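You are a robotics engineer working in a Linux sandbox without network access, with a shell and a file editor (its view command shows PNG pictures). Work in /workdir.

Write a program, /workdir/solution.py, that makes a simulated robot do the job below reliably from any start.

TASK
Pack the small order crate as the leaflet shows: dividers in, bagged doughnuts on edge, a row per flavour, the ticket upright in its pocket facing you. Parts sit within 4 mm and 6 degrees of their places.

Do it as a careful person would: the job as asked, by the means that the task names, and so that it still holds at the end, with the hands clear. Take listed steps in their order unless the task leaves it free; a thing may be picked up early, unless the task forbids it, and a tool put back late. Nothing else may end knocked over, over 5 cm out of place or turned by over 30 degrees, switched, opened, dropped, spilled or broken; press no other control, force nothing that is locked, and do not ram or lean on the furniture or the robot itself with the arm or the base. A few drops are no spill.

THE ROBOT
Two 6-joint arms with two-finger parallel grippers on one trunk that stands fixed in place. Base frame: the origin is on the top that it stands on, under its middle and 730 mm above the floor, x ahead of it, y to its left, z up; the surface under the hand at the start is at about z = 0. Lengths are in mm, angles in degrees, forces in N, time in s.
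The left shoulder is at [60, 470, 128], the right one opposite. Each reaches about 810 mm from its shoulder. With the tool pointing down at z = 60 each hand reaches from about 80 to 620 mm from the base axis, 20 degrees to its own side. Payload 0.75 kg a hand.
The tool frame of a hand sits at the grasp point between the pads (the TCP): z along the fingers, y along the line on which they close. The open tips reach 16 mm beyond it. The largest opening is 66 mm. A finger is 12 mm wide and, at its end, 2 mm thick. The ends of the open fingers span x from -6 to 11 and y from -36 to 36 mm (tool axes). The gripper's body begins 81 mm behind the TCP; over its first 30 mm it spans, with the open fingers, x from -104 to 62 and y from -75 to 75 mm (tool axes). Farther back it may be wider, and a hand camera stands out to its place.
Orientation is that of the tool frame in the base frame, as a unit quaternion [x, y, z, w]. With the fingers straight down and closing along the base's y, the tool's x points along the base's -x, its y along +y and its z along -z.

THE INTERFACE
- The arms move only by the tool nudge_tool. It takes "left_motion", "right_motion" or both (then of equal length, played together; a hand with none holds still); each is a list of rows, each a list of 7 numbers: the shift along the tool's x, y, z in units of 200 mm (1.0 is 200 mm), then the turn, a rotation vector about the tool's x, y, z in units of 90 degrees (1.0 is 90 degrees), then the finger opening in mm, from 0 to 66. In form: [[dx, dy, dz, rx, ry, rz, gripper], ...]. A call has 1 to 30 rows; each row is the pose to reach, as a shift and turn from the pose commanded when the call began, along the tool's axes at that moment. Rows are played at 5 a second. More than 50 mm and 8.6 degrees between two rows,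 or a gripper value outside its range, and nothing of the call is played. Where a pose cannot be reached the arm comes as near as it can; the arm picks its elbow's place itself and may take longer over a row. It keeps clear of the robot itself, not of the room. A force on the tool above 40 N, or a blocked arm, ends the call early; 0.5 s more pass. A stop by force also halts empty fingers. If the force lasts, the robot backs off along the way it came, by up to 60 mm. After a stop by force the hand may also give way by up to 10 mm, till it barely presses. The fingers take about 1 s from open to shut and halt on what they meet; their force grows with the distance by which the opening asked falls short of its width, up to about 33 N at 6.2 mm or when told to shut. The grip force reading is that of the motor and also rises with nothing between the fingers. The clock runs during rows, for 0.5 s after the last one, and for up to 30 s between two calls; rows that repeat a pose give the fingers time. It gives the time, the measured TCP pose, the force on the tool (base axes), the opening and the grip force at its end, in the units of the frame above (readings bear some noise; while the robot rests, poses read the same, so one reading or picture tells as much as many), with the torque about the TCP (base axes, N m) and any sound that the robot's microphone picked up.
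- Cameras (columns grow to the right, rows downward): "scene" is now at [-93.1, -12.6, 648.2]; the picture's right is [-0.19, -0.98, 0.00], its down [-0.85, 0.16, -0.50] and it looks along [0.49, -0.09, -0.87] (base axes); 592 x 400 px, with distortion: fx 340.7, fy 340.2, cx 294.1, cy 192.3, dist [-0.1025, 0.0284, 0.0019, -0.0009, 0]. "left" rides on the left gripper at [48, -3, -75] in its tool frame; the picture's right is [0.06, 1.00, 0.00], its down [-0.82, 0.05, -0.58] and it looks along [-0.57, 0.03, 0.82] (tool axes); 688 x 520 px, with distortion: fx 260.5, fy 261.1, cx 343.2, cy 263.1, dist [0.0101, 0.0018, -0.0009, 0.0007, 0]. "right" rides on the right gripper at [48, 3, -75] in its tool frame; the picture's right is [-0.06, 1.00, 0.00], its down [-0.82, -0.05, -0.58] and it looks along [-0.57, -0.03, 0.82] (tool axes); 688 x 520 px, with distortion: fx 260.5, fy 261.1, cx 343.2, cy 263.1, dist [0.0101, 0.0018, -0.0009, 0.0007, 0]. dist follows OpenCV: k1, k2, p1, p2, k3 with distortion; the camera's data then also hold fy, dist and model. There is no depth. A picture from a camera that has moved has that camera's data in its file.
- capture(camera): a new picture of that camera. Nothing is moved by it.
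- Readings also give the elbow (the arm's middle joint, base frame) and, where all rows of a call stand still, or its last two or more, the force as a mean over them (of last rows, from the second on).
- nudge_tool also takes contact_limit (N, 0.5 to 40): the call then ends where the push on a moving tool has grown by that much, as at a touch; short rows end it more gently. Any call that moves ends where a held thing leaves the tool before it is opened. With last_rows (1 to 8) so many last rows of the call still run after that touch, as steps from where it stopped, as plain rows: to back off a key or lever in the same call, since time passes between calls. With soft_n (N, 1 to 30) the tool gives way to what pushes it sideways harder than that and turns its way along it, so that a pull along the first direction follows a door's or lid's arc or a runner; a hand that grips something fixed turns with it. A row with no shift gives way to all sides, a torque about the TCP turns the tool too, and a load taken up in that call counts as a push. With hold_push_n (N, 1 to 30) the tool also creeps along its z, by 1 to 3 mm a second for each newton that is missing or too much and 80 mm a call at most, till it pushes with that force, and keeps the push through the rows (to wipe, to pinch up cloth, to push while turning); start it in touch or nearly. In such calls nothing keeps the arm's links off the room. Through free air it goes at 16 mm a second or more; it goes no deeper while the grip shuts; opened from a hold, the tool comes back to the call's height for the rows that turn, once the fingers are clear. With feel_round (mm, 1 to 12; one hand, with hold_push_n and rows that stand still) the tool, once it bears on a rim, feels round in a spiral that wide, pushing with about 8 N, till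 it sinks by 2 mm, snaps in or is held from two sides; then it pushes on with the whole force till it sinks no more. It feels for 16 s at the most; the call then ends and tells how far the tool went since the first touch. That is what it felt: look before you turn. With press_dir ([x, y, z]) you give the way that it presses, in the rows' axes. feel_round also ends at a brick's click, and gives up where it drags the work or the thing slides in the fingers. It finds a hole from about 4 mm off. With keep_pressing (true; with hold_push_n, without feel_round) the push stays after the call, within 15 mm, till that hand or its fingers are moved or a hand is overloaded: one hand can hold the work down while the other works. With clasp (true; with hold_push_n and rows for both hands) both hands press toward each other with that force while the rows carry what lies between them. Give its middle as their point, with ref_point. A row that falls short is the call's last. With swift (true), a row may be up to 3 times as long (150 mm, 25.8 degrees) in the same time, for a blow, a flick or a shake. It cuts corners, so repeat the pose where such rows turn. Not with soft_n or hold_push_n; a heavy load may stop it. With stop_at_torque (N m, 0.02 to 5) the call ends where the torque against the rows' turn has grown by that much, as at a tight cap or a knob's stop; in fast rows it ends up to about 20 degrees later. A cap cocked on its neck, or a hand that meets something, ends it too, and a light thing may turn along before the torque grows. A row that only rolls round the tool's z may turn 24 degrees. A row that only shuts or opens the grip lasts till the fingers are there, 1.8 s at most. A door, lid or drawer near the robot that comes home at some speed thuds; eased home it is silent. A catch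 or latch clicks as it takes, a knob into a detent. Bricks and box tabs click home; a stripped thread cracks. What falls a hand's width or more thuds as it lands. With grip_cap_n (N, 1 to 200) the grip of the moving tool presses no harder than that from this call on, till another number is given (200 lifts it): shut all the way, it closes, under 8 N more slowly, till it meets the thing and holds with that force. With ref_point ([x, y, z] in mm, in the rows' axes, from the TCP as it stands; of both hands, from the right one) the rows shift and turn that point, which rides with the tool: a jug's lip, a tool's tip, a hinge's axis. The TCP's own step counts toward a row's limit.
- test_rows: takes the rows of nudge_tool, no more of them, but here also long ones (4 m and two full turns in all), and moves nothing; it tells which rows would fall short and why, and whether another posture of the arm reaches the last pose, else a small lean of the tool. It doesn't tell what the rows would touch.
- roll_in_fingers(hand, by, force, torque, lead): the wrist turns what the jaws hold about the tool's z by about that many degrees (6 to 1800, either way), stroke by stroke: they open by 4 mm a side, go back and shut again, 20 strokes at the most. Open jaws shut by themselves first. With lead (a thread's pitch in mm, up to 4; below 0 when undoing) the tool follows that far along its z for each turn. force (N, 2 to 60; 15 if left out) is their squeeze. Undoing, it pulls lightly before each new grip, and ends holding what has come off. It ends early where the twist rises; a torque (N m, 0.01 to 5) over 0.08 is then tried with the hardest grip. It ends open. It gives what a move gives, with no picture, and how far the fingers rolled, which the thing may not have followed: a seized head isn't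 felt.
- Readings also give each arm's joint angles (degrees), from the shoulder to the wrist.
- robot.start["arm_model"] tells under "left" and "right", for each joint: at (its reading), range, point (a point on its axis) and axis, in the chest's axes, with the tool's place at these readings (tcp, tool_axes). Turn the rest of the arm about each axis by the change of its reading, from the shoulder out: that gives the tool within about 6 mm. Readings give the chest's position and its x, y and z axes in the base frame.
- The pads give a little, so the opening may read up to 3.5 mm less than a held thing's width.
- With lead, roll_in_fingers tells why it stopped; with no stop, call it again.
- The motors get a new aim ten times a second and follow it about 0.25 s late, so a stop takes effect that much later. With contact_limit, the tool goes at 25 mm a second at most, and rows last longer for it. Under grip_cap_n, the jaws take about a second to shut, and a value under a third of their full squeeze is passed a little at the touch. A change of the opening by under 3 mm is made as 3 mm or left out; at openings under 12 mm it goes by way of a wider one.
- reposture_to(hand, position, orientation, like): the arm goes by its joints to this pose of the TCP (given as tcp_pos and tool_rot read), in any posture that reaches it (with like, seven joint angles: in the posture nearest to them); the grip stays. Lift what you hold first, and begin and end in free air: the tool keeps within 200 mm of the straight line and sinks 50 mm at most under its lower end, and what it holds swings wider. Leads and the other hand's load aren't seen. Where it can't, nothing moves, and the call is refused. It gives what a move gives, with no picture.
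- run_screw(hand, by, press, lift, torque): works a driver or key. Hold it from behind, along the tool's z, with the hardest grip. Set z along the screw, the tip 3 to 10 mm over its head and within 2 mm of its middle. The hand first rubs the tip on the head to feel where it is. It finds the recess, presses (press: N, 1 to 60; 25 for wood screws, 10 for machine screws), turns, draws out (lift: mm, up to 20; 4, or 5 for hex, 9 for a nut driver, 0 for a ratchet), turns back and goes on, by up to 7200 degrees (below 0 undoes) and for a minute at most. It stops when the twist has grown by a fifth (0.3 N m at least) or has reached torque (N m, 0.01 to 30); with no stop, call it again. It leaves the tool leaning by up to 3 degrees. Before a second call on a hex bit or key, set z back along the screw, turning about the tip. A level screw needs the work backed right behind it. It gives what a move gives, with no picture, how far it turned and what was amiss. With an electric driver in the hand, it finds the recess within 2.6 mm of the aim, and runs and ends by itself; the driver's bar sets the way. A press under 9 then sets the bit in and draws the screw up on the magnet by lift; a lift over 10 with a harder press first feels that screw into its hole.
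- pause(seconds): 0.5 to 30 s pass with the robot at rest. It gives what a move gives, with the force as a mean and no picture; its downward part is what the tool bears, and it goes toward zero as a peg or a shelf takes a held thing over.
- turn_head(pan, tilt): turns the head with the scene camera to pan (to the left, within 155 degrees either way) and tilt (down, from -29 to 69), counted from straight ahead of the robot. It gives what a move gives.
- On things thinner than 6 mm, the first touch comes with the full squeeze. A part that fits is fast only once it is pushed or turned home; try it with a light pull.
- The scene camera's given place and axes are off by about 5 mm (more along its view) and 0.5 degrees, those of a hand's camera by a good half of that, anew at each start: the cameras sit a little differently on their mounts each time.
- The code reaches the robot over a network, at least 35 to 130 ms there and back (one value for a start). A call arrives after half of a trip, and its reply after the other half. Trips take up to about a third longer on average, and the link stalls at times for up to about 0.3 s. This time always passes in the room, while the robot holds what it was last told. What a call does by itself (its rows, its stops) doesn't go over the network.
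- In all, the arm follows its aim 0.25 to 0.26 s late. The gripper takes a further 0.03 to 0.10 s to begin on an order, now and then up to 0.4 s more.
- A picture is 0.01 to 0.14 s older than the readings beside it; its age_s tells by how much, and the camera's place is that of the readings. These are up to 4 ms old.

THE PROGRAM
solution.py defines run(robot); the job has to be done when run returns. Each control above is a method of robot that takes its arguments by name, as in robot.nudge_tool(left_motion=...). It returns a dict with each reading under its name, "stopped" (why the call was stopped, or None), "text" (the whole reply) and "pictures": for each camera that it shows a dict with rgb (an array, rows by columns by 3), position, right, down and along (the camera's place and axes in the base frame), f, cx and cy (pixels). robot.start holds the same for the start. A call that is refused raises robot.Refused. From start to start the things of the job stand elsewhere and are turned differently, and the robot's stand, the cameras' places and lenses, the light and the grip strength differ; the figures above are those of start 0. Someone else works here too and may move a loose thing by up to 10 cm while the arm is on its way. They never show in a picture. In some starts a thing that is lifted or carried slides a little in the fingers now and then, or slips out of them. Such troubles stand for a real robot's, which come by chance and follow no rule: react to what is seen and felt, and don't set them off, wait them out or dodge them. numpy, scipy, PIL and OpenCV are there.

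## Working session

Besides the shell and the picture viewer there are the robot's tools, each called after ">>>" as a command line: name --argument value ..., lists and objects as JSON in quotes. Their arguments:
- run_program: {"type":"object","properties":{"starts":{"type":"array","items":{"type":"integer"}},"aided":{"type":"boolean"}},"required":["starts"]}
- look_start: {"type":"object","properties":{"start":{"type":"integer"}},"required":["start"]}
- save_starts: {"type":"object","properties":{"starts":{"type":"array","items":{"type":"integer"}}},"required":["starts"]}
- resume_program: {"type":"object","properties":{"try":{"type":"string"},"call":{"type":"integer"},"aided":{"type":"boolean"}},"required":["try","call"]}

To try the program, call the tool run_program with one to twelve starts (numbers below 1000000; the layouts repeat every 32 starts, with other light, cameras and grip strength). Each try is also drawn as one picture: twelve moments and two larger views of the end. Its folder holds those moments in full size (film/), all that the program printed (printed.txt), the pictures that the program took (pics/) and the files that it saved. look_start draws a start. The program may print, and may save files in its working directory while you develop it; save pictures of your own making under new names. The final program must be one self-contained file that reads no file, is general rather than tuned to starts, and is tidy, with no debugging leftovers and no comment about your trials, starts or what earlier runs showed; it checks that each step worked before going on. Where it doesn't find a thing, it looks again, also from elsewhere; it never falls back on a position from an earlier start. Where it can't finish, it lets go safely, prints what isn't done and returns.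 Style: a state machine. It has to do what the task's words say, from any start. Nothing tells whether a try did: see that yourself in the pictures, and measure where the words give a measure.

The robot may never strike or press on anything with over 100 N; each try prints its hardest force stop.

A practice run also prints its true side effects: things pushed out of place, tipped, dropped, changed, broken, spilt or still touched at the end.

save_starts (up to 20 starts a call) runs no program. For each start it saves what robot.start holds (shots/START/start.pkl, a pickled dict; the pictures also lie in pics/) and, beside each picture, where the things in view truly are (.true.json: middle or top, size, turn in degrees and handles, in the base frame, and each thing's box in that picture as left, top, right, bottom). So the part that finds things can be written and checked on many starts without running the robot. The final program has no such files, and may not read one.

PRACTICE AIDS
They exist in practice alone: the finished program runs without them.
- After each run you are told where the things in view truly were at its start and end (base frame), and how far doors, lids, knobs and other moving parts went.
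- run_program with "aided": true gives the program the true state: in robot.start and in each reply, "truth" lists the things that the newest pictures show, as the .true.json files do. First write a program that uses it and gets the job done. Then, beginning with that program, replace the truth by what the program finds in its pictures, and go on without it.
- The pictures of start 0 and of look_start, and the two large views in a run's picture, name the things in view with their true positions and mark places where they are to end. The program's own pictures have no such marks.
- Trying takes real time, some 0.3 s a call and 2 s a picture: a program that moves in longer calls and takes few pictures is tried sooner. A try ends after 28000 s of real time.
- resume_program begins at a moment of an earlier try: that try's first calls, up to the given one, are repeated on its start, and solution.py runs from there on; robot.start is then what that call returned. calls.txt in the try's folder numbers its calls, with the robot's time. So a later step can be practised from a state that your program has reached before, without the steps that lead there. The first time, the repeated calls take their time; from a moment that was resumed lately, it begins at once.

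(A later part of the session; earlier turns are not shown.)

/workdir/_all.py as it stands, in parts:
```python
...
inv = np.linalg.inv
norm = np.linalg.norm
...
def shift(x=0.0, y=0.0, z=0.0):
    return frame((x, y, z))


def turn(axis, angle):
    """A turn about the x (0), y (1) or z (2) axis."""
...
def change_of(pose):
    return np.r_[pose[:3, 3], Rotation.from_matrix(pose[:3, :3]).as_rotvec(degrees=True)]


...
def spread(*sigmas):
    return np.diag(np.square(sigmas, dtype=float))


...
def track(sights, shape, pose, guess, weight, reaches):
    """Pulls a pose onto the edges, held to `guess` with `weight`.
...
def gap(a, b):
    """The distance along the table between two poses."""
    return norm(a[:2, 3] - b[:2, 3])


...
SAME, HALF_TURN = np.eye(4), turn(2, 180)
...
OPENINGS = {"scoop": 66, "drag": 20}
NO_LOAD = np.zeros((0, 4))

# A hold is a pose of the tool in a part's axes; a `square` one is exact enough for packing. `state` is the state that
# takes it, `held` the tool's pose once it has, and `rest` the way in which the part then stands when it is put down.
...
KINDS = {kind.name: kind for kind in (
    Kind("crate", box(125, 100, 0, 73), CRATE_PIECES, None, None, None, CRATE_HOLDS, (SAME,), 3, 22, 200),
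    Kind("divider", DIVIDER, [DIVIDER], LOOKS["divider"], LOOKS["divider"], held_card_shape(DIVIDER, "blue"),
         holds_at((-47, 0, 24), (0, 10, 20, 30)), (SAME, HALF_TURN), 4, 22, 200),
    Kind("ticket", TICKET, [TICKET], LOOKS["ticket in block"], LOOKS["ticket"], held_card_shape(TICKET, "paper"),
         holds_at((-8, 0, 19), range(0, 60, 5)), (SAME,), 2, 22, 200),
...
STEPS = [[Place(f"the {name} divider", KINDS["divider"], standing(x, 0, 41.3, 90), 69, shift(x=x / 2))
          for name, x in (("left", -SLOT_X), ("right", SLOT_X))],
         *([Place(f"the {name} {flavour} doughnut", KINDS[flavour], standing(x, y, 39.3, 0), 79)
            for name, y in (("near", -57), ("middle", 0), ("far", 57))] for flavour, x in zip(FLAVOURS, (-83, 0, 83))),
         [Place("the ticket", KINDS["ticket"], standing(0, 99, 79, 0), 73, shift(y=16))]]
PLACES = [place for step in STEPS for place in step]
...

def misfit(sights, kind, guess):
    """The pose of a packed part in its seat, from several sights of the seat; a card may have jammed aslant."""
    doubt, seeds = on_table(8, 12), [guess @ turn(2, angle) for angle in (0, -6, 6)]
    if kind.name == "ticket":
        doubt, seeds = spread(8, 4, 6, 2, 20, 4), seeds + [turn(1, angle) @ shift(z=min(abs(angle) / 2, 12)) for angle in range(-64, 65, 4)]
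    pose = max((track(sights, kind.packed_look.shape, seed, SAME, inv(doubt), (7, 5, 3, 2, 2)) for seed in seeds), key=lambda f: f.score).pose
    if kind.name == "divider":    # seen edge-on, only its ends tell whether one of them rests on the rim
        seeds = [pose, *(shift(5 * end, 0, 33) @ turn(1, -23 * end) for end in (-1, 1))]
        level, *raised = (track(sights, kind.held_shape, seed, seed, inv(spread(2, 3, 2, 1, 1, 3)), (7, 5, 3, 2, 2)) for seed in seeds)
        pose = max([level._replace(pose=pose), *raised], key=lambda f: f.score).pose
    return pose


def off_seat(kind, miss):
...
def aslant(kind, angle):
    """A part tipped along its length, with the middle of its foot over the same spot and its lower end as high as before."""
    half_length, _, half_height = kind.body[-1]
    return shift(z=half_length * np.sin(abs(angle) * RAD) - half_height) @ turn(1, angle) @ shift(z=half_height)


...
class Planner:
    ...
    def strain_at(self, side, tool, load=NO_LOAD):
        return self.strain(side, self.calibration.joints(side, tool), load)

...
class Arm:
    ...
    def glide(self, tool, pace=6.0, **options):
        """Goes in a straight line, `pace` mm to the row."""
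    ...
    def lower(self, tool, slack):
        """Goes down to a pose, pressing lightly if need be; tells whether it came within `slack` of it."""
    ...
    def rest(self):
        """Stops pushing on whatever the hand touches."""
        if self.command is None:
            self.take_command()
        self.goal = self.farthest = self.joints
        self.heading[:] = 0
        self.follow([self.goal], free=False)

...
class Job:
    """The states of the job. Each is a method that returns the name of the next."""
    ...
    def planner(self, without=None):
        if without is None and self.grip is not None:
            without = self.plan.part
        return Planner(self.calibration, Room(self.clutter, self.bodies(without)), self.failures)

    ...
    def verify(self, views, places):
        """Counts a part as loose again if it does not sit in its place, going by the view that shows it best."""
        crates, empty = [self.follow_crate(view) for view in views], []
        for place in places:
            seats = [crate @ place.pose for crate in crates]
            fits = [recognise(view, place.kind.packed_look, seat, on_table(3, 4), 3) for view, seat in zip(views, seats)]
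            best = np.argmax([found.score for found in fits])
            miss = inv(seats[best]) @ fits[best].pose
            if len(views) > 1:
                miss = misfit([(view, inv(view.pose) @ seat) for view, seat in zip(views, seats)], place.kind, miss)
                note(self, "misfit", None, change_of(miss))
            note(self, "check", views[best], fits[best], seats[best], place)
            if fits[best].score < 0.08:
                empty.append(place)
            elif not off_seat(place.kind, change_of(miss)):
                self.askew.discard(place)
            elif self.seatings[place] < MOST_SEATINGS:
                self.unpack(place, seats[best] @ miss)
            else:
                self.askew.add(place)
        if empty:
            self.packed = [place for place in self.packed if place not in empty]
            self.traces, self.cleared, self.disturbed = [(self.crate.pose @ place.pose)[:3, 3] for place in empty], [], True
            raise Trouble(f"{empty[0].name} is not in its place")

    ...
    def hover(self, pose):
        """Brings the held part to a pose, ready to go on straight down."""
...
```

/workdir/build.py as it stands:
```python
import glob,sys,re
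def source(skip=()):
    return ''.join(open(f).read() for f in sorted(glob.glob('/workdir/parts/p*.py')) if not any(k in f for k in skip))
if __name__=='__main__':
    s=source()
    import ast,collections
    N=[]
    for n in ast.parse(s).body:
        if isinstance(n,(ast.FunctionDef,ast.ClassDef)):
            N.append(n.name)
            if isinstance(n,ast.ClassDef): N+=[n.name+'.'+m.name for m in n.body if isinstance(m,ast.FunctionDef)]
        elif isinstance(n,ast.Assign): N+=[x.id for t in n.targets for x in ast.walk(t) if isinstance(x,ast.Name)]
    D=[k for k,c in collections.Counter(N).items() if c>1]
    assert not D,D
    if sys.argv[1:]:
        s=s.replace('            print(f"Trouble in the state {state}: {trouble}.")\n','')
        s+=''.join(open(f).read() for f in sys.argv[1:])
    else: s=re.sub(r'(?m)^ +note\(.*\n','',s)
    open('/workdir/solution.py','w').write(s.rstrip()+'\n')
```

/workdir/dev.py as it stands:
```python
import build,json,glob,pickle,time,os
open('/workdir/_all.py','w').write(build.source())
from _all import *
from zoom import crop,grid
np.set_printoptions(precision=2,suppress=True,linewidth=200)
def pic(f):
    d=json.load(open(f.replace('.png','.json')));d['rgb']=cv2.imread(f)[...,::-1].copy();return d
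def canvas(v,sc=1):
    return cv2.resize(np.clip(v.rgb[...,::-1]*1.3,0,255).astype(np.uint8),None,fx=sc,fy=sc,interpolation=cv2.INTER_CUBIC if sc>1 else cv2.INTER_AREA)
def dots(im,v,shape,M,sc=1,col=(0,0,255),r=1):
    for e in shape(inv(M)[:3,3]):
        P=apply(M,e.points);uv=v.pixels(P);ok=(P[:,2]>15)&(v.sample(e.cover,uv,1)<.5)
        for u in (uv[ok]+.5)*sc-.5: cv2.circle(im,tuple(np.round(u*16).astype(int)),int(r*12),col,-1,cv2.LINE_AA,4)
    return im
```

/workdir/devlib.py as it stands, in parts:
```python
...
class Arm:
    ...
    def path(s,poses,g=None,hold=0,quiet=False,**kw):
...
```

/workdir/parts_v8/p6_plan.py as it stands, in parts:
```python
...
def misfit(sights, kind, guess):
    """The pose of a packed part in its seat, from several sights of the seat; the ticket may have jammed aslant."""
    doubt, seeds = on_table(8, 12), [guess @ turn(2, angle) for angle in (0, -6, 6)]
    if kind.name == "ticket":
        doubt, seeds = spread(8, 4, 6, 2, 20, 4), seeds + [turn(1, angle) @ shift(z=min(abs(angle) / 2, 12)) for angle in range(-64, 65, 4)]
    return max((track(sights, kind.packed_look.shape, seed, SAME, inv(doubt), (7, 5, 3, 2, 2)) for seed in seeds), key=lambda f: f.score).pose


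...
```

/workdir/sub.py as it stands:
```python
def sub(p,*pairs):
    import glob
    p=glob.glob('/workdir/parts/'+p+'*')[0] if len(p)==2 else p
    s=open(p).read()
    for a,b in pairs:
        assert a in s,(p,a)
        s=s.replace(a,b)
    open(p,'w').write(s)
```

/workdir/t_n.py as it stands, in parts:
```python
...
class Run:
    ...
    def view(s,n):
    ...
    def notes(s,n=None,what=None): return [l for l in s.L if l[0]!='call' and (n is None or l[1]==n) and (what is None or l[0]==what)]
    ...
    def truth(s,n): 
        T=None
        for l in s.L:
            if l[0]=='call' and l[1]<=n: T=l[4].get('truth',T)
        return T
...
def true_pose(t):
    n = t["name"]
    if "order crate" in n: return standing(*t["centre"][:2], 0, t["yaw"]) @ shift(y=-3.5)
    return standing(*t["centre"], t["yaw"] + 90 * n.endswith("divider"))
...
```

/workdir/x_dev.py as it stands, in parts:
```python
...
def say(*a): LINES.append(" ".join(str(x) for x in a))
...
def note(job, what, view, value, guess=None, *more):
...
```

```bash
cd /workdir && export OMP_NUM_THREADS=1 OPENBLAS_NUM_THREADS=1 && python - <<'E'
from sub import sub
sub('p6',('''    pose = max((track(sights, kind.packed_look.shape, seed, SAME, inv(doubt), (7, 5, 3, 2, 2)) for seed in seeds), key=lambda f: f.score).pose
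    if kind.name == "divider":    # seen edge-on, only its ends tell whether one of them rests on the rim
        seeds = [pose, *(shift(5 * end, 0, 33) @ turn(1, -23 * end) for end in (-1, 1))]
        level, *raised = (track(sights, kind.held_shape, seed, seed, inv(spread(2, 3, 2, 1, 1, 3)), (7, 5, 3, 2, 2)) for seed in seeds)
        pose = max([level._replace(pose=pose), *raised], key=lambda f: f.score).pose
    return pose
''','''    if kind.name == "divider":
        level, *raised = (by_ends(sights, seed) for seed in (SAME, *ON_RIM))
        best = max([level, *raised], key=lambda f: f.score)
        if best is not level:
            return best.pose
    return max((track(sights, kind.packed_look.shape, seed, SAME, inv(doubt), (7, 5, 3, 2, 2)) for seed in seeds), key=lambda f: f.score).pose
'''),
('''def misfit(sights, kind, guess):''','''def by_ends(sights, seed):
    """A fit of a divider that is scored mainly by its ends; from above, little else tells whether it is level."""
    weight = inv(spread(2, 3, 2, 1, 1, 3))
    rough = track(sights, divider_shape, seed, seed, weight, (7, 5, 3, 2, 2))
    return track(sights, KINDS["divider"].held_shape, rough.pose, seed, weight, (5, 3, 2, 2))


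def misfit(sights, kind, guess):'''),
('''NO_LOAD = np.zeros((0, 4))
''','''NO_LOAD = np.zeros((0, 4))
ON_RIM = [shift(5 * end, 0, 33) @ turn(1, -23 * end) for end in (-1, 1)]    # a divider in its seat, with one end on the crate's rim
'''))
E
python t_dvm.py 053 054 055 056
cat > x_rim.py <<'E'
# ---- fault injection: cards only; one divider is let go with an end on the rim
STEPS[:] = [STEPS[0], STEPS[-1]]
PLACES[:] = [place for step in STEPS for place in step]
RND = np.random.default_rng()
VICTIM, END = STEPS[0][RND.integers(2)], RND.choice((-1, 1))
_insert = Job.insert
def insert(job):
    place, arm = job.plan.place, job.arm
    if place is not VICTIM or job.seatings[place]: return _insert(job)
    seat = job.seat @ ON_RIM[int(END > 0)] @ shift(z=2)
    if job.planner().strain_at(arm.side, seat @ job.grip) > 30: seat = job.seat @ ON_RIM[int(END < 0)] @ shift(z=2)
    arm.glide(shift(z=80) @ seat @ job.grip, 5)
    job.hover(shift(z=72) @ seat)
    say("RIM", place.name, END, arm.lower(seat @ job.grip, 3))
    arm.rest()
    job.disturbed = True
    return "release"
Job.insert = insert
E
python build.py x_dev.py x_rim.py
```

```text
056_start260 265 the right divider [-6.9 -3.  31.9  0.4 23.5  1.4] True 74.0 24
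056_start260 298 the right divider [-6.8 -3.1 31.9  0.5 23.5  1.4] True 74.0 24
056_start260 360 the right divider [-6.9 -2.9 31.9  0.5 23.5  1.5] True 74.0 24
056_start260 633 the right divider [-4.3 -0.8 32.8  0.5 22.9  0.5] True 74.0 23
58 [ 0.7  -0.07 -0.03  0.02  0.01 -0.01] [6.31 0.92 0.13 0.35 0.03 0.35] 0.15064311027526855
```

>>> run_program --starts '[260,185,122,143]' --aided true

```text
start 260: the program ran to its end; ended at 554 s after 272 calls; force stops 0; side effects: none; picture: runs/057_start260/film.png
truly, at the start (base frame, mm): small order crate middle [369.0, -141.0, 37.0], turned 174.0 degrees; sealed strawberry doughnut middle [108.0, -65.0, 36.0], turned 22.0 degrees; sealed strawberry doughnut middle [499.0, 102.0, 36.0], turned -117.0 degrees; sealed strawberry doughnut middle [354.0, -331.0, 40.0], turned -79.0 degrees; sealed chocolate doughnut middle [156.0, 40.0, 36.0], turned 176.0 degrees; sealed chocolate doughnut middle [160.0, -174.0, 36.0], turned 63.0 degrees; sealed chocolate doughnut middle [133.0, -313.0, 36.0], turned 98.0 degrees; sealed pineapple doughnut middle [358.0, 265.0, 36.0], turned 71.0 degrees; sealed pineapple doughnut middle [298.0, -342.0, 40.0], turned -79.0 degrees; sealed pineapple doughnut middle [370.0, -414.0, 40.0], turned -79.0 degrees; crate divider middle [243.0, -545.0, 46.0], turned -64.0 degrees; crate divider middle [260.0, -581.0, 46.0], turned -64.0 degrees; order ticket middle [275.0, 260.0, 39.0], turned -98.0 degrees; pump barrel middle [448.0, 480.0, 38.0], turned -90.0 degrees; piston middle [448.0, 400.0, 62.0], turned -90.0 degrees; barrel cap middle [363.0, 480.0, 8.0], turned -90.0 degrees
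truly, at the end (base frame, mm): small order crate middle [302.0, -147.0, 37.0], turned -91.0 degrees; sealed strawberry doughnut middle [108.0, -65.0, 36.0], turned 22.0 degrees; sealed strawberry doughnut middle [499.0, 102.0, 36.0], turned -117.0 degrees; sealed strawberry doughnut middle [354.0, -331.0, 40.0], turned -79.0 degrees; sealed chocolate doughnut middle [156.0, 40.0, 36.0], turned 176.0 degrees; sealed chocolate doughnut middle [158.0, -175.0, 36.0], turned 65.0 degrees; sealed chocolate doughnut middle [133.0, -313.0, 36.0], turned 98.0 degrees; sealed pineapple doughnut middle [358.0, 265.0, 36.0], turned 71.0 degrees; sealed pineapple doughnut middle [298.0, -342.0, 40.0], turned -79.0 degrees; sealed pineapple doughnut middle [370.0, -414.0, 40.0], turned -79.0 degrees; crate divider middle [298.0, -189.0, 42.0], turned -91.0 degrees; crate divider middle [300.0, -105.0, 42.0], turned -91.0 degrees; order ticket middle [397.0, -148.0, 79.0], turned -91.0 degrees; pump barrel middle [448.0, 480.0, 38.0], turned -90.0 degrees; piston middle [448.0, 400.0, 62.0], turned -90.0 degrees; sealed blueberry doughnut middle [426.0, -403.0, 40.0], turned -79.0 degrees
The crate is packed.
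1.1/0 0.9/0 0.8/0
cpu 95

start 185: the program ran to its end; ended at 1314 s after 444 calls; force stops 0; side effects: none; picture: runs/057_start185/film.png
truly, at the start (base frame, mm): small order crate middle [316.0, -61.0, 37.0], turned -90.0 degrees; sealed strawberry doughnut middle [138.0, 279.0, 36.0], turned -26.0 degrees; sealed strawberry doughnut middle [271.0, 206.0, 40.0], turned 91.0 degrees; sealed strawberry doughnut middle [353.0, -278.0, 40.0], turned -93.0 degrees; sealed chocolate doughnut middle [137.0, 161.0, 36.0], turned -174.0 degrees; sealed chocolate doughnut middle [462.0, 142.0, 36.0], turned -108.0 degrees; sealed chocolate doughnut middle [114.0, -195.0, 36.0], turned 54.0 degrees; sealed pineapple doughnut middle [499.0, 258.0, 36.0], turned -94.0 degrees; sealed pineapple doughnut middle [296.0, -275.0, 40.0], turned -93.0 degrees; sealed pineapple doughnut middle [348.0, -362.0, 40.0], turned -93.0 degrees; crate divider middle [327.0, -468.0, 46.0], turned -70.0 degrees; crate divider middle [340.0, -505.0, 46.0], turned -70.0 degrees; order ticket middle [328.0, 352.0, 39.0], turned -87.0 degrees; sealed blueberry doughnut middle [328.0, 135.0, 40.0], turned -90.0 degrees; ribbed steel tray middle [328.0, 177.0, 8.0], turned -90.0 degrees; sealed blueberry doughnut middle [405.0, -365.0, 40.0], turned -93.0 degrees
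truly, at the end (base frame, mm): small order crate middle [315.0, -62.0, 37.0], turned -91.0 degrees; sealed strawberry doughnut middle [138.0, 279.0, 36.0], turned -26.0 degrees; sealed strawberry doughnut middle [271.0, 206.0, 40.0], turned 91.0 degrees; sealed strawberry doughnut middle [353.0, -278.0, 40.0], turned -93.0 degrees; sealed chocolate doughnut middle [137.0, 161.0, 36.0], turned -174.0 degrees; sealed chocolate doughnut middle [462.0, 142.0, 36.0], turned -108.0 degrees; sealed chocolate doughnut middle [114.0, -195.0, 36.0], turned 54.0 degrees; sealed pineapple doughnut middle [499.0, 258.0, 36.0], turned -94.0 degrees; sealed pineapple doughnut middle [296.0, -275.0, 40.0], turned -93.0 degrees; sealed pineapple doughnut middle [348.0, -362.0, 40.0], turned -93.0 degrees; crate divider middle [311.0, -103.0, 42.0], turned -91.0 degrees; crate divider middle [318.0, -21.0, 74.0], turned -91.0 degrees; order ticket middle [328.0, 352.0, 39.0], turned -87.0 degrees; sealed blueberry doughnut middle [328.0, 135.0, 40.0], turned -90.0 degrees; leaflet middle [609.0, -45.0, 133.0], turned -90.0 degrees; piston middle [448.0, 500.0, 62.0], turned -90.0 degrees
[55] TROUBLE inspect: the left divider is not in its place
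[62] TROUBLE choose: no divider is in sight
[68] TROUBLE choose: no divider is in sight
[115] TROUBLE approach: the divider is not where it was
[198] TROUBLE approach: the divider is not where it was
[207] TROUBLE choose: no divider is in sight
[213] TROUBLE choose: no divider is in sight
[259] TROUBLE approach: the divider is not where it was
[320] TROUBLE grasp: the divider does not sit in the fingers as it should
[381] TROUBLE grasp: the divider does not sit in the fingers as it should
[444] TROUBLE approach: the divider is not where it was
^^^^^^^^^^^^^^^^
SystemError: dev limit

33.2/24 0.9/0 425.7/4
cpu 640

start 122: the program ran to its end; ended at 1140 s after 397 calls; force stops 0; side effects: none; picture: runs/057_start122/film.png
truly, at the start (base frame, mm): small order crate middle [335.0, -72.0, 37.0], turned -88.0 degrees; sealed strawberry doughnut middle [134.0, -71.0, 36.0], turned 97.0 degrees; sealed strawberry doughnut middle [482.0, 189.0, 36.0], turned -7.0 degrees; sealed strawberry doughnut middle [455.0, -262.0, 36.0], turned -78.0 degrees; sealed chocolate doughnut middle [118.0, 145.0, 36.0], turned 171.0 degrees; sealed chocolate doughnut middle [385.0, 135.0, 40.0], turned -90.0 degrees; sealed chocolate doughnut middle [168.0, -312.0, 36.0], turned 154.0 degrees; sealed pineapple doughnut middle [413.0, 407.0, 36.0], turned -124.0 degrees; sealed pineapple doughnut middle [157.0, -186.0, 36.0], turned 69.0 degrees; sealed pineapple doughnut middle [411.0, -572.0, 36.0], turned -155.0 degrees; crate divider middle [360.0, -455.0, 46.0], turned -86.0 degrees; crate divider middle [363.0, -495.0, 46.0], turned -86.0 degrees; order ticket middle [210.0, 354.0, 39.0], turned -87.0 degrees; sealed blueberry doughnut middle [328.0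, 135.0, 40.0], turned -90.0 degrees; ribbed steel tray middle [328.0, 177.0, 8.0], turned -90.0 degrees; sealed blueberry doughnut middle [403.0, -360.0, 40.0], turned -85.0 degrees
truly, at the end (base frame, mm): small order crate middle [335.0, -72.0, 37.0], turned -88.0 degrees; sealed strawberry doughnut middle [134.0, -71.0, 36.0], turned 97.0 degrees; sealed strawberry doughnut middle [482.0, 189.0, 36.0], turned -7.0 degrees; sealed strawberry doughnut middle [455.0, -262.0, 36.0], turned -78.0 degrees; sealed chocolate doughnut middle [118.0, 145.0, 36.0], turned 171.0 degrees; sealed chocolate doughnut middle [385.0, 135.0, 40.0], turned -90.0 degrees; sealed chocolate doughnut middle [168.0, -312.0, 36.0], turned 154.0 degrees; sealed pineapple doughnut middle [413.0, 407.0, 36.0], turned -124.0 degrees; sealed pineapple doughnut middle [157.0, -186.0, 36.0], turned 69.0 degrees; crate divider middle [333.0, -114.0, 42.0], turned -88.0 degrees; crate divider middle [337.0, -30.0, 74.0], turned -88.0 degrees; order ticket middle [210.0, 354.0, 39.0], turned -87.0 degrees; piston middle [448.0, 500.0, 62.0], turned -90.0 degrees; pump barrel middle [448.0, 580.0, 38.0], turned -90.0 degrees; return spring middle [378.0, 500.0, 15.0], turned -90.0 degrees; plunger knob middle [316.0, 500.0, 15.0], turned -90.0 degrees
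[57] TROUBLE inspect: the left divider is not in its place
[64] TROUBLE choose: no divider is in sight
[70] TROUBLE choose: no divider is in sight
[117] TROUBLE approach: the divider is not where it was
[200] TROUBLE approach: the divider is not where it was
[209] TROUBLE choose: no divider is in sight
[215] TROUBLE choose: no divider is in sight
[259] TROUBLE choose: no divider is in sight
[305] TROUBLE choose: no divider is in sight
[351] TROUBLE choose: no divider is in sight
[397] TROUBLE choose: no divider is in sight
^^^^^^^^^^^^^^^^
SystemError: dev limit

33.4/24 0.8/0 478.4/1
cpu 677

start 143: the program ran to its end; ended at 1310 s after 447 calls; force stops 0; side effects: none; picture: runs/057_start143/film.png
truly, at the start (base frame, mm): small order crate middle [332.0, -70.0, 37.0], turned -90.0 degrees; sealed strawberry doughnut middle [152.0, -96.0, 36.0], turned 151.0 degrees; sealed strawberry doughnut middle [420.0, 307.0, 36.0], turned 47.0 degrees; sealed strawberry doughnut middle [235.0, -266.0, 40.0], turned -95.0 degrees; sealed chocolate doughnut middle [157.0, 141.0, 36.0], turned 49.0 degrees; sealed chocolate doughnut middle [151.0, 347.0, 36.0], turned -92.0 degrees; sealed chocolate doughnut middle [400.0, -308.0, 36.0], turned -176.0 degrees; sealed pineapple doughnut middle [174.0, 248.0, 36.0], turned 94.0 degrees; sealed pineapple doughnut middle [168.0, -327.0, 40.0], turned 89.0 degrees; sealed pineapple doughnut middle [475.0, -97.0, 36.0], turned 90.0 degrees; crate divider middle [348.0, -447.0, 46.0], turned -99.0 degrees; crate divider middle [342.0, -487.0, 46.0], turned -99.0 degrees; order ticket middle [314.0, 365.0, 39.0], turned -80.0 degrees; sealed blueberry doughnut middle [328.0, 135.0, 40.0], turned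 -90.0 degrees; divider holder middle [345.0, -467.0, 13.0], turned -99.0 degrees; sealed blueberry doughnut middle [284.0, -355.0, 40.0], turned -95.0 degrees
truly, at the end (base frame, mm): small order crate middle [334.0, -69.0, 37.0], turned -90.0 degrees; sealed strawberry doughnut middle [152.0, -96.0, 36.0], turned 151.0 degrees; sealed strawberry doughnut middle [420.0, 307.0, 36.0], turned 47.0 degrees; sealed strawberry doughnut middle [235.0, -266.0, 40.0], turned -95.0 degrees; sealed chocolate doughnut middle [157.0, 141.0, 36.0], turned 49.0 degrees; sealed chocolate doughnut middle [151.0, 347.0, 36.0], turned -92.0 degrees; sealed pineapple doughnut middle [174.0, 248.0, 36.0], turned 94.0 degrees; sealed pineapple doughnut middle [168.0, -327.0, 40.0], turned 89.0 degrees; sealed pineapple doughnut middle [475.0, -97.0, 36.0], turned 90.0 degrees; crate divider middle [322.0, -28.0, 74.0], turned -91.0 degrees; crate divider middle [330.0, -110.0, 42.0], turned 90.0 degrees; order ticket middle [314.0, 365.0, 39.0], turned -80.0 degrees; piston middle [448.0, 500.0, 62.0], turned -90.0 degrees; pump barrel middle [448.0, 580.0, 38.0], turned -90.0 degrees; return spring middle [378.0, 500.0, 15.0], turned -90.0 degrees; plunger knob middle [316.0, 500.0, 15.0], turned -90.0 degrees
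[57] TROUBLE inspect: the left divider is not in its place
[64] TROUBLE choose: no divider is in sight
[70] TROUBLE choose: no divider is in sight
[117] TROUBLE approach: the divider is not where it was
[167] TROUBLE approach: the divider is not where it was
[250] TROUBLE approach: the divider is not where it was
[259] TROUBLE choose: no divider is in sight
[265] TROUBLE choose: no divider is in sight
[309] TROUBLE choose: no divider is in sight
[355] TROUBLE choose: no divider is in sight
[401] TROUBLE choose: no divider is in sight
[447] TROUBLE choose: no divider is in sight
^^^^^^^^^^^^^^^^
SystemError: dev limit

33.8/24 1.0/0 450.9/10
cpu 765
```

```bash
cd /workdir && export OMP_NUM_THREADS=1 OPENBLAS_NUM_THREADS=1 && grep -n "plan divider\|RIM\|misfit\|check the" runs/057_start185/notes.txt | cut -c1-170 | head -20; cat > t_dv6.py <<'E'
from t_n import *
import re
def sights_of(d):
    R=Run(d[5:]);txt=open(d+'/notes.txt').read()
    for n in sorted(set(int(x) for x in re.findall(r'\[(\d+)\] misfit',txt))):
        caps=[c for c in R.files if c<=n][-2:]
        groups=[]
        for l in R.notes(n,'crate'):
            if groups and norm(groups[-1][-1][3][:3,3]-l[3][:3,3])<8: groups[-1].append(l)
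            else: groups.append([l])
        if len(groups)!=2: continue
        views=[R.view(c) for c in caps];T=R.truth(n);C=[true_pose(t) for t in T if 'order crate' in t['name']]
        if not C: continue
        for place in STEPS[0]+STEPS[-1]:
            D=[t for t in T if t['name'].endswith(place.kind.name) and gap(true_pose(t),C[0]@place.pose)<30]
            yield n,place,[(v,g[-1][5][0]@place.pose) for v,g in zip(views,groups)],(D[0]['tilt'] if D else None)
if __name__=='__main__':
  res={}
  for d in sorted(sum((glob.glob(f'runs/{a}*') for a in sys.argv[1:]),[])):
    if not os.path.exists(d+'/log.pkl'): continue
    for n,place,sights,t in sights_of(d):
        if place.kind.name=='divider':
            fits=[by_ends(sights,s) for s in (SAME,*ON_RIM)];k=int(np.argmax([f.score for f in fits]));f=fits[k]
            res.setdefault((place.name,'absent' if t is None else 'tilted' if t>8 else 'ok'),[]).append((k>0,round(f.share,2)))
  for k,v in res.items(): print(k,sorted(v) if len(v)<15 else (sorted(v)[:3],sorted(v)[-3:]))
E
python t_dv6.py 053 054 055 056 057
```

```text
30:[24] plan divider [ 341.4 -500.3] right lean 0 True grasp rest 1 cost 0.0 the left divider true-err [ 2.9  3.9  0.  -0.2] tilt 0
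39:RIM the left divider 1 True
41:[51] check the left divider 0.70 score 0.66 [-0.   0.2  0. ] true-err [ -5.9  -0.4 -33.   -1. ] tilt 24
44:[55] misfit [  5.    1.6  33.1   0.  -23.1   0.2]
45:[55] check the left divider 0.09 score 0.06 [-1.1  1.5 -0.9] true-err [ -6.   -0.7 -32.8  -1.1] tilt 24
93:[112] plan divider [ 338.  -496.6] right lean 0 True grasp rest 1 cost 0.0 the left divider true-err [  0.7 -31.5   0.    1.4] tilt 0
112:[162] plan divider [ 325.5 -462.3] right lean 0 True grasp rest 1 cost 0.0 the right divider true-err [0.1 4.9 0.  0.4] tilt 0
126:[191] check the right divider 0.83 score 0.83 [ 0.7  0.3 -0.2] true-err [-1.3 -0.5 -0.8  0. ] tilt 0
129:[195] misfit [ 1.3  0.6 -0.1  0.4  0.  -0.1]
130:[195] check the right divider 0.74 score 0.74 [ 1.3  0.8 -0.1] true-err [-1.1 -0.5 -0.6  0. ] tilt 0
131:[195] plan divider [ 338.8 -500. ] right lean 10 True grasp rest 1 cost 0.1 the left divider true-err [  33.7 -398.5    4.    20.4] tilt 0
179:[257] plan divider [409.9 -13.4] right lean 0 True grasp rest 1 cost 0.2 the left divider true-err [ 91.9   4.6 -28.    2.1] tilt 24
197:[307] plan divider [409.9 -13.4] right lean 20 True grasp rest 1 cost 0.3 the left divider true-err [ 91.9   4.6 -28.    2.1] tilt 24
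199:[309] plan divider [339.8 -15.1] right lean 0 True grasp rest 1 cost 0.0 the left divider true-err [ 21.8   2.9 -28.    0.2] tilt 24
220:[370] plan divider [344.7 -17.4] right lean 10 True grasp rest 1 cost 0.1 the left divider true-err [ 26.7   2.1 -28.    0.2] tilt 24
241:[431] plan divider [352.6 -18.4] left lean 20 True grasp rest 1 cost 0.3 the left divider true-err [ 34.6   3.2 -28.   -0.5] tilt 24
243:[436] plan divider [367.8 -18. ] right lean 10 True grasp rest 1 cost 0.1 the left divider true-err [ 49.8   3.9 -28.    0.1] tilt 24
245:[441] plan divider [344.5 -19.1] right lean 0 True grasp rest 1 cost 0.2 the left divider true-err [ 26.5   2.4 -28.   -0.7] tilt 24
('the left divider', 'ok') ([(False, np.float64(0.39)), (False, np.float64(0.41)), (False, np.float64(0.41))], [(False, np.float64(0.6)), (False, np.float64(0.62)), (False, np.float64(0.65))])
('the right divider', 'ok') ([(False, np.float64(0.52)), (False, np.float64(0.58)), (False, np.float64(0.63))], [(False, np.float64(0.83)), (False, np.float64(0.86)), (False, np.float64(0.87))])
('the right divider', 'tilted') [(True, np.float64(0.43)), (True, np.float64(0.57)), (True, np.float64(0.6)), (True, np.float64(0.71)), (True, np.float64(0.74))]
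('the left divider', 'tilted') [(True, np.float64(0.33)), (True, np.float64(0.33)), (True, np.float64(0.38)), (True, np.float64(0.43)), (True, np.float64(0.45)), (True, np.float64(0.45))]
('the right divider', 'absent') [(True, np.float64(0.0)), (True, np.float64(0.0)), (True, np.float64(0.0))]
```

```bash
cd /workdir && export OMP_NUM_THREADS=1 OPENBLAS_NUM_THREADS=1 && python - <<'E'
from sub import sub
sub('p6',('''def by_ends(sights, seed):
    """A fit of a divider that is scored mainly by its ends; from above, little else tells whether it is level."""
    weight = inv(spread(2, 3, 2, 1, 1, 3))
    rough = track(sights, divider_shape, seed, seed, weight, (7, 5, 3, 2, 2))
    return track(sights, KINDS["divider"].held_shape, rough.pose, seed, weight, (5, 3, 2, 2))
''','''def on_rim(sights):
    """The pose in its seat of a divider that rests on the rim with one end, or None; from above, only its ends tell."""
    weight, fits = inv(spread(2, 3, 2, 1, 1, 3)), []
    for seed in (SAME, *ON_RIM):
        rough = track(sights, divider_shape, seed, seed, weight, (7, 5, 3, 2, 2))
        fits.append(track(sights, KINDS["divider"].held_shape, rough.pose, seed, weight, (5, 3, 2, 2)))
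    best = max(fits, key=lambda f: f.score)
    return best.pose if best is not fits[0] and best.share > 0.2 else None
'''),
('''    if kind.name == "divider":
        level, *raised = (by_ends(sights, seed) for seed in (SAME, *ON_RIM))
        best = max([level, *raised], key=lambda f: f.score)
        if best is not level:
            return best.pose
''',''),('a card may have jammed aslant."""\n    doubt','the ticket may have jammed aslant."""\n    doubt'))
sub('p8',('''            miss = inv(seats[best]) @ fits[best].pose
            if len(views) > 1:
                miss = misfit([(view, inv(view.pose) @ seat) for view, seat in zip(views, seats)], place.kind, miss)
                note(self, "misfit", None, change_of(miss))
''','''            miss, raised = inv(seats[best]) @ fits[best].pose, None
            if len(views) > 1:
                sights = [(view, inv(view.pose) @ seat) for view, seat in zip(views, seats)]
                raised = on_rim(sights) if place.kind.name == "divider" else None
                miss = misfit(sights, place.kind, miss) if raised is None else raised
                note(self, "misfit", None, change_of(miss))
'''),('''            if fits[best].score < 0.08:
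''','''            if fits[best].score < 0.08 and raised is None:
'''))
E
sed -i 's/VICTIM, END = .*/VICTIM, END = STEPS[0][RND.random() < 0.3], RND.choice((-1, 1))/' x_rim.py; sed -i 's/STEPS\[0\]\[RND.random() < 0.3\]/STEPS[0][int(RND.random() < 0.3)]/' x_rim.py; python build.py x_dev.py x_rim.py
```

```text
(no output)
```

>>> run_program --starts '[185,122,143,233]' --aided true

```text
start 185: the program ran to its end; ended at 948 s after 323 calls; force stops 0; side effects: none; picture: runs/058_start185/film.png
truly, at the start (base frame, mm): small order crate middle [316.0, -61.0, 37.0], turned -90.0 degrees; sealed strawberry doughnut middle [138.0, 279.0, 36.0], turned -26.0 degrees; sealed strawberry doughnut middle [271.0, 206.0, 40.0], turned 91.0 degrees; sealed strawberry doughnut middle [353.0, -278.0, 40.0], turned -93.0 degrees; sealed chocolate doughnut middle [137.0, 161.0, 36.0], turned -174.0 degrees; sealed chocolate doughnut middle [462.0, 142.0, 36.0], turned -108.0 degrees; sealed chocolate doughnut middle [114.0, -195.0, 36.0], turned 54.0 degrees; sealed pineapple doughnut middle [499.0, 258.0, 36.0], turned -94.0 degrees; sealed pineapple doughnut middle [296.0, -275.0, 40.0], turned -93.0 degrees; sealed pineapple doughnut middle [348.0, -362.0, 40.0], turned -93.0 degrees; crate divider middle [327.0, -468.0, 46.0], turned -70.0 degrees; crate divider middle [340.0, -505.0, 46.0], turned -70.0 degrees; order ticket middle [328.0, 352.0, 39.0], turned -87.0 degrees; sealed blueberry doughnut middle [328.0, 135.0, 40.0], turned -90.0 degrees; ribbed steel tray middle [328.0, 177.0, 8.0], turned -90.0 degrees; sealed blueberry doughnut middle [405.0, -365.0, 40.0], turned -93.0 degrees
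truly, at the end (base frame, mm): small order crate middle [317.0, -59.0, 37.0], turned -90.0 degrees; sealed strawberry doughnut middle [138.0, 279.0, 36.0], turned -26.0 degrees; sealed strawberry doughnut middle [271.0, 206.0, 40.0], turned 91.0 degrees; sealed strawberry doughnut middle [353.0, -278.0, 40.0], turned -93.0 degrees; sealed chocolate doughnut middle [137.0, 161.0, 36.0], turned -174.0 degrees; sealed chocolate doughnut middle [462.0, 142.0, 36.0], turned -108.0 degrees; sealed chocolate doughnut middle [114.0, -195.0, 36.0], turned 54.0 degrees; sealed pineapple doughnut middle [499.0, 258.0, 36.0], turned -94.0 degrees; sealed pineapple doughnut middle [296.0, -275.0, 40.0], turned -93.0 degrees; sealed pineapple doughnut middle [348.0, -362.0, 40.0], turned -93.0 degrees; crate divider middle [327.0, -468.0, 46.0], turned -70.0 degrees; crate divider middle [307.0, -18.0, 74.0], turned -90.0 degrees; order ticket middle [328.0, 352.0, 39.0], turned -87.0 degrees; sealed blueberry doughnut middle [328.0, 135.0, 40.0], turned -90.0 degrees; ribbed steel tray middle [328.0, 177.0, 8.0], turned -90.0 degrees; sealed blueberry doughnut middle [405.0, -365.0, 40.0], turned -93.0 degrees
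[57] TROUBLE approach: the divider is not where it was
[73] TROUBLE grasp: the divider is not where it was
[97] TROUBLE grasp: the divider does not sit in the fingers as it should
[150] TROUBLE approach: the divider is not where it was
[212] TROUBLE grasp: the divider does not sit in the fingers as it should
[268] TROUBLE grasp: the divider is not where it was
[323] TROUBLE approach: the divider is not where it was
^^^^^^^^^^^^^^^^
SystemError: dev limit

33.3/23 89.0/23 421.5/3
cpu 391

start 122: the program ran to its end; ended at 1007 s after 355 calls; force stops 0; side effects: none; picture: runs/058_start122/film.png
truly, at the start (base frame, mm): small order crate middle [335.0, -72.0, 37.0], turned -88.0 degrees; sealed strawberry doughnut middle [134.0, -71.0, 36.0], turned 97.0 degrees; sealed strawberry doughnut middle [482.0, 189.0, 36.0], turned -7.0 degrees; sealed strawberry doughnut middle [455.0, -262.0, 36.0], turned -78.0 degrees; sealed chocolate doughnut middle [118.0, 145.0, 36.0], turned 171.0 degrees; sealed chocolate doughnut middle [385.0, 135.0, 40.0], turned -90.0 degrees; sealed chocolate doughnut middle [168.0, -312.0, 36.0], turned 154.0 degrees; sealed pineapple doughnut middle [413.0, 407.0, 36.0], turned -124.0 degrees; sealed pineapple doughnut middle [157.0, -186.0, 36.0], turned 69.0 degrees; sealed pineapple doughnut middle [411.0, -572.0, 36.0], turned -155.0 degrees; crate divider middle [360.0, -455.0, 46.0], turned -86.0 degrees; crate divider middle [363.0, -495.0, 46.0], turned -86.0 degrees; order ticket middle [210.0, 354.0, 39.0], turned -87.0 degrees; sealed blueberry doughnut middle [328.0, 135.0, 40.0], turned -90.0 degrees; ribbed steel tray middle [328.0, 177.0, 8.0], turned -90.0 degrees; sealed blueberry doughnut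 middle [403.0, -360.0, 40.0], turned -85.0 degrees
truly, at the end (base frame, mm): small order crate middle [338.0, -73.0, 37.0], turned -89.0 degrees; sealed strawberry doughnut middle [134.0, -71.0, 36.0], turned 97.0 degrees; sealed strawberry doughnut middle [482.0, 189.0, 36.0], turned -7.0 degrees; sealed strawberry doughnut middle [455.0, -262.0, 36.0], turned -78.0 degrees; sealed chocolate doughnut middle [118.0, 145.0, 36.0], turned 171.0 degrees; sealed chocolate doughnut middle [385.0, 135.0, 40.0], turned -90.0 degrees; sealed chocolate doughnut middle [168.0, -312.0, 36.0], turned 154.0 degrees; sealed pineapple doughnut middle [413.0, 407.0, 36.0], turned -124.0 degrees; sealed pineapple doughnut middle [157.0, -186.0, 36.0], turned 69.0 degrees; sealed pineapple doughnut middle [411.0, -572.0, 36.0], turned -155.0 degrees; crate divider middle [335.0, -115.0, 42.0], turned -89.0 degrees; crate divider middle [333.0, -32.0, 42.0], turned -89.0 degrees; order ticket middle [325.0, 389.0, 1.0], turned -99.0 degrees; ticket holder middle [211.0, 354.0, 12.0], turned -88.0 degrees; nozzle nut middle [243.0, 505.0, 8.0], turned -90.0 degrees; plunger knob middle [316.0, 500.0, 15.0], turned -90.0 degrees
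[57] TROUBLE approach: the divider is not where it was
[137] TROUBLE align: the left arm was stopped (stopped: stopped in row 11 (left hand): the held thing left the too
[148] TROUBLE choose: no ticket is in sight
[154] TROUBLE choose: no ticket is in sight
[202] TROUBLE approach: the ticket is not where it was
[253] TROUBLE approach: the ticket is not where it was
[304] TROUBLE approach: the ticket is not where it was
[355] TROUBLE approach: the ticket is not where it was
^^^^^^^^^^^^^^^^
SystemError: dev limit

1.1/0 0.9/0 479.3/90
cpu 441

start 143: the program ran to its end; ended at 590 s after 216 calls; force stops 0; side effects: none; picture: runs/058_start143/film.png
truly, at the start (base frame, mm): small order crate middle [332.0, -70.0, 37.0], turned -90.0 degrees; sealed strawberry doughnut middle [152.0, -96.0, 36.0], turned 151.0 degrees; sealed strawberry doughnut middle [420.0, 307.0, 36.0], turned 47.0 degrees; sealed strawberry doughnut middle [235.0, -266.0, 40.0], turned -95.0 degrees; sealed chocolate doughnut middle [157.0, 141.0, 36.0], turned 49.0 degrees; sealed chocolate doughnut middle [151.0, 347.0, 36.0], turned -92.0 degrees; sealed chocolate doughnut middle [400.0, -308.0, 36.0], turned -176.0 degrees; sealed pineapple doughnut middle [174.0, 248.0, 36.0], turned 94.0 degrees; sealed pineapple doughnut middle [168.0, -327.0, 40.0], turned 89.0 degrees; sealed pineapple doughnut middle [475.0, -97.0, 36.0], turned 90.0 degrees; crate divider middle [348.0, -447.0, 46.0], turned -99.0 degrees; crate divider middle [342.0, -487.0, 46.0], turned -99.0 degrees; order ticket middle [314.0, 365.0, 39.0], turned -80.0 degrees; sealed blueberry doughnut middle [328.0, 135.0, 40.0], turned -90.0 degrees; divider holder middle [345.0, -467.0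, 13.0], turned -99.0 degrees; sealed blueberry doughnut middle [284.0, -355.0, 40.0], turned -95.0 degrees
truly, at the end (base frame, mm): small order crate middle [338.0, -67.0, 37.0], turned -91.0 degrees; sealed strawberry doughnut middle [152.0, -96.0, 36.0], turned 151.0 degrees; sealed strawberry doughnut middle [420.0, 307.0, 36.0], turned 47.0 degrees; sealed strawberry doughnut middle [235.0, -266.0, 40.0], turned -95.0 degrees; sealed chocolate doughnut middle [157.0, 141.0, 36.0], turned 49.0 degrees; sealed chocolate doughnut middle [151.0, 347.0, 36.0], turned -92.0 degrees; sealed chocolate doughnut middle [400.0, -308.0, 36.0], turned -176.0 degrees; sealed pineapple doughnut middle [174.0, 248.0, 36.0], turned 94.0 degrees; sealed pineapple doughnut middle [168.0, -327.0, 40.0], turned 89.0 degrees; sealed pineapple doughnut middle [475.0, -97.0, 36.0], turned 90.0 degrees; crate divider middle [334.0, -109.0, 42.0], turned -91.0 degrees; crate divider middle [335.0, -25.0, 42.0], turned -91.0 degrees; order ticket middle [432.0, -68.0, 79.0], turned -91.0 degrees; piston middle [448.0, 500.0, 62.0], turned -90.0 degrees; pump barrel middle [448.0, 580.0, 38.0], turned -90.0 degrees; return spring middle [378.0, 500.0, 15.0], turned -90.0 degrees
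[59] TROUBLE approach: the divider is not where it was
[70] TROUBLE approach: the divider is not where it was
[81] TROUBLE approach: the divider is not where it was
The crate is packed.
0.9/0 0.9/0 1.6/0
cpu 205

start 233: the program ran to its end; ended at 394 s after 172 calls; force stops 0; side effects: none; picture: runs/058_start233/film.png
truly, at the start (base frame, mm): small order crate middle [237.0, -128.0, 37.0], turned 162.0 degrees; sealed strawberry doughnut middle [383.0, 338.0, 36.0], turned -26.0 degrees; sealed strawberry doughnut middle [514.0, 158.0, 36.0], turned 62.0 degrees; sealed strawberry doughnut middle [450.0, -199.0, 36.0], turned 123.0 degrees; sealed chocolate doughnut middle [147.0, 74.0, 36.0], turned 126.0 degrees; sealed chocolate doughnut middle [455.0, -85.0, 36.0], turned -50.0 degrees; sealed chocolate doughnut middle [157.0, -355.0, 36.0], turned 140.0 degrees; sealed pineapple doughnut middle [183.0, 342.0, 36.0], turned -147.0 degrees; sealed pineapple doughnut middle [463.0, -294.0, 36.0], turned 39.0 degrees; sealed pineapple doughnut middle [373.0, -631.0, 36.0], turned -132.0 degrees; crate divider middle [367.0, -505.0, 46.0], turned -78.0 degrees; crate divider middle [375.0, -544.0, 46.0], turned -78.0 degrees; order ticket middle [292.0, 281.0, 39.0], turned -87.0 degrees; piston middle [448.0, 450.0, 62.0], turned -90.0 degrees; sealed blueberry doughnut middle [385.0, -409.0, 40.0], turned -90.0 degrees; pump barrel middle [448.0, 530.0, 38.0], turned -90.0 degrees
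truly, at the end (base frame, mm): small order crate middle [189.0, -121.0, 37.0], turned -90.0 degrees; sealed strawberry doughnut middle [383.0, 338.0, 36.0], turned -26.0 degrees; sealed strawberry doughnut middle [514.0, 158.0, 36.0], turned 62.0 degrees; sealed strawberry doughnut middle [450.0, -199.0, 36.0], turned 123.0 degrees; sealed chocolate doughnut middle [147.0, 74.0, 36.0], turned 126.0 degrees; sealed chocolate doughnut middle [455.0, -85.0, 36.0], turned -50.0 degrees; sealed chocolate doughnut middle [157.0, -355.0, 36.0], turned 140.0 degrees; sealed pineapple doughnut middle [183.0, 342.0, 36.0], turned -147.0 degrees; sealed pineapple doughnut middle [463.0, -294.0, 36.0], turned 39.0 degrees; sealed pineapple doughnut middle [373.0, -631.0, 36.0], turned -132.0 degrees; crate divider middle [186.0, -163.0, 42.0], turned -90.0 degrees; crate divider middle [186.0, -80.0, 42.0], turned -90.0 degrees; order ticket middle [284.0, -122.0, 79.0], turned -90.0 degrees; piston middle [448.0, 450.0, 62.0], turned -90.0 degrees; sealed blueberry doughnut middle [385.0, -409.0, 40.0], turned -90.0 degrees; pump barrel middle [448.0, 530.0, 38.0], turned -90.0 degrees
The crate is packed.
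1.0/0 1.0/0 1.1/0
cpu 71
```

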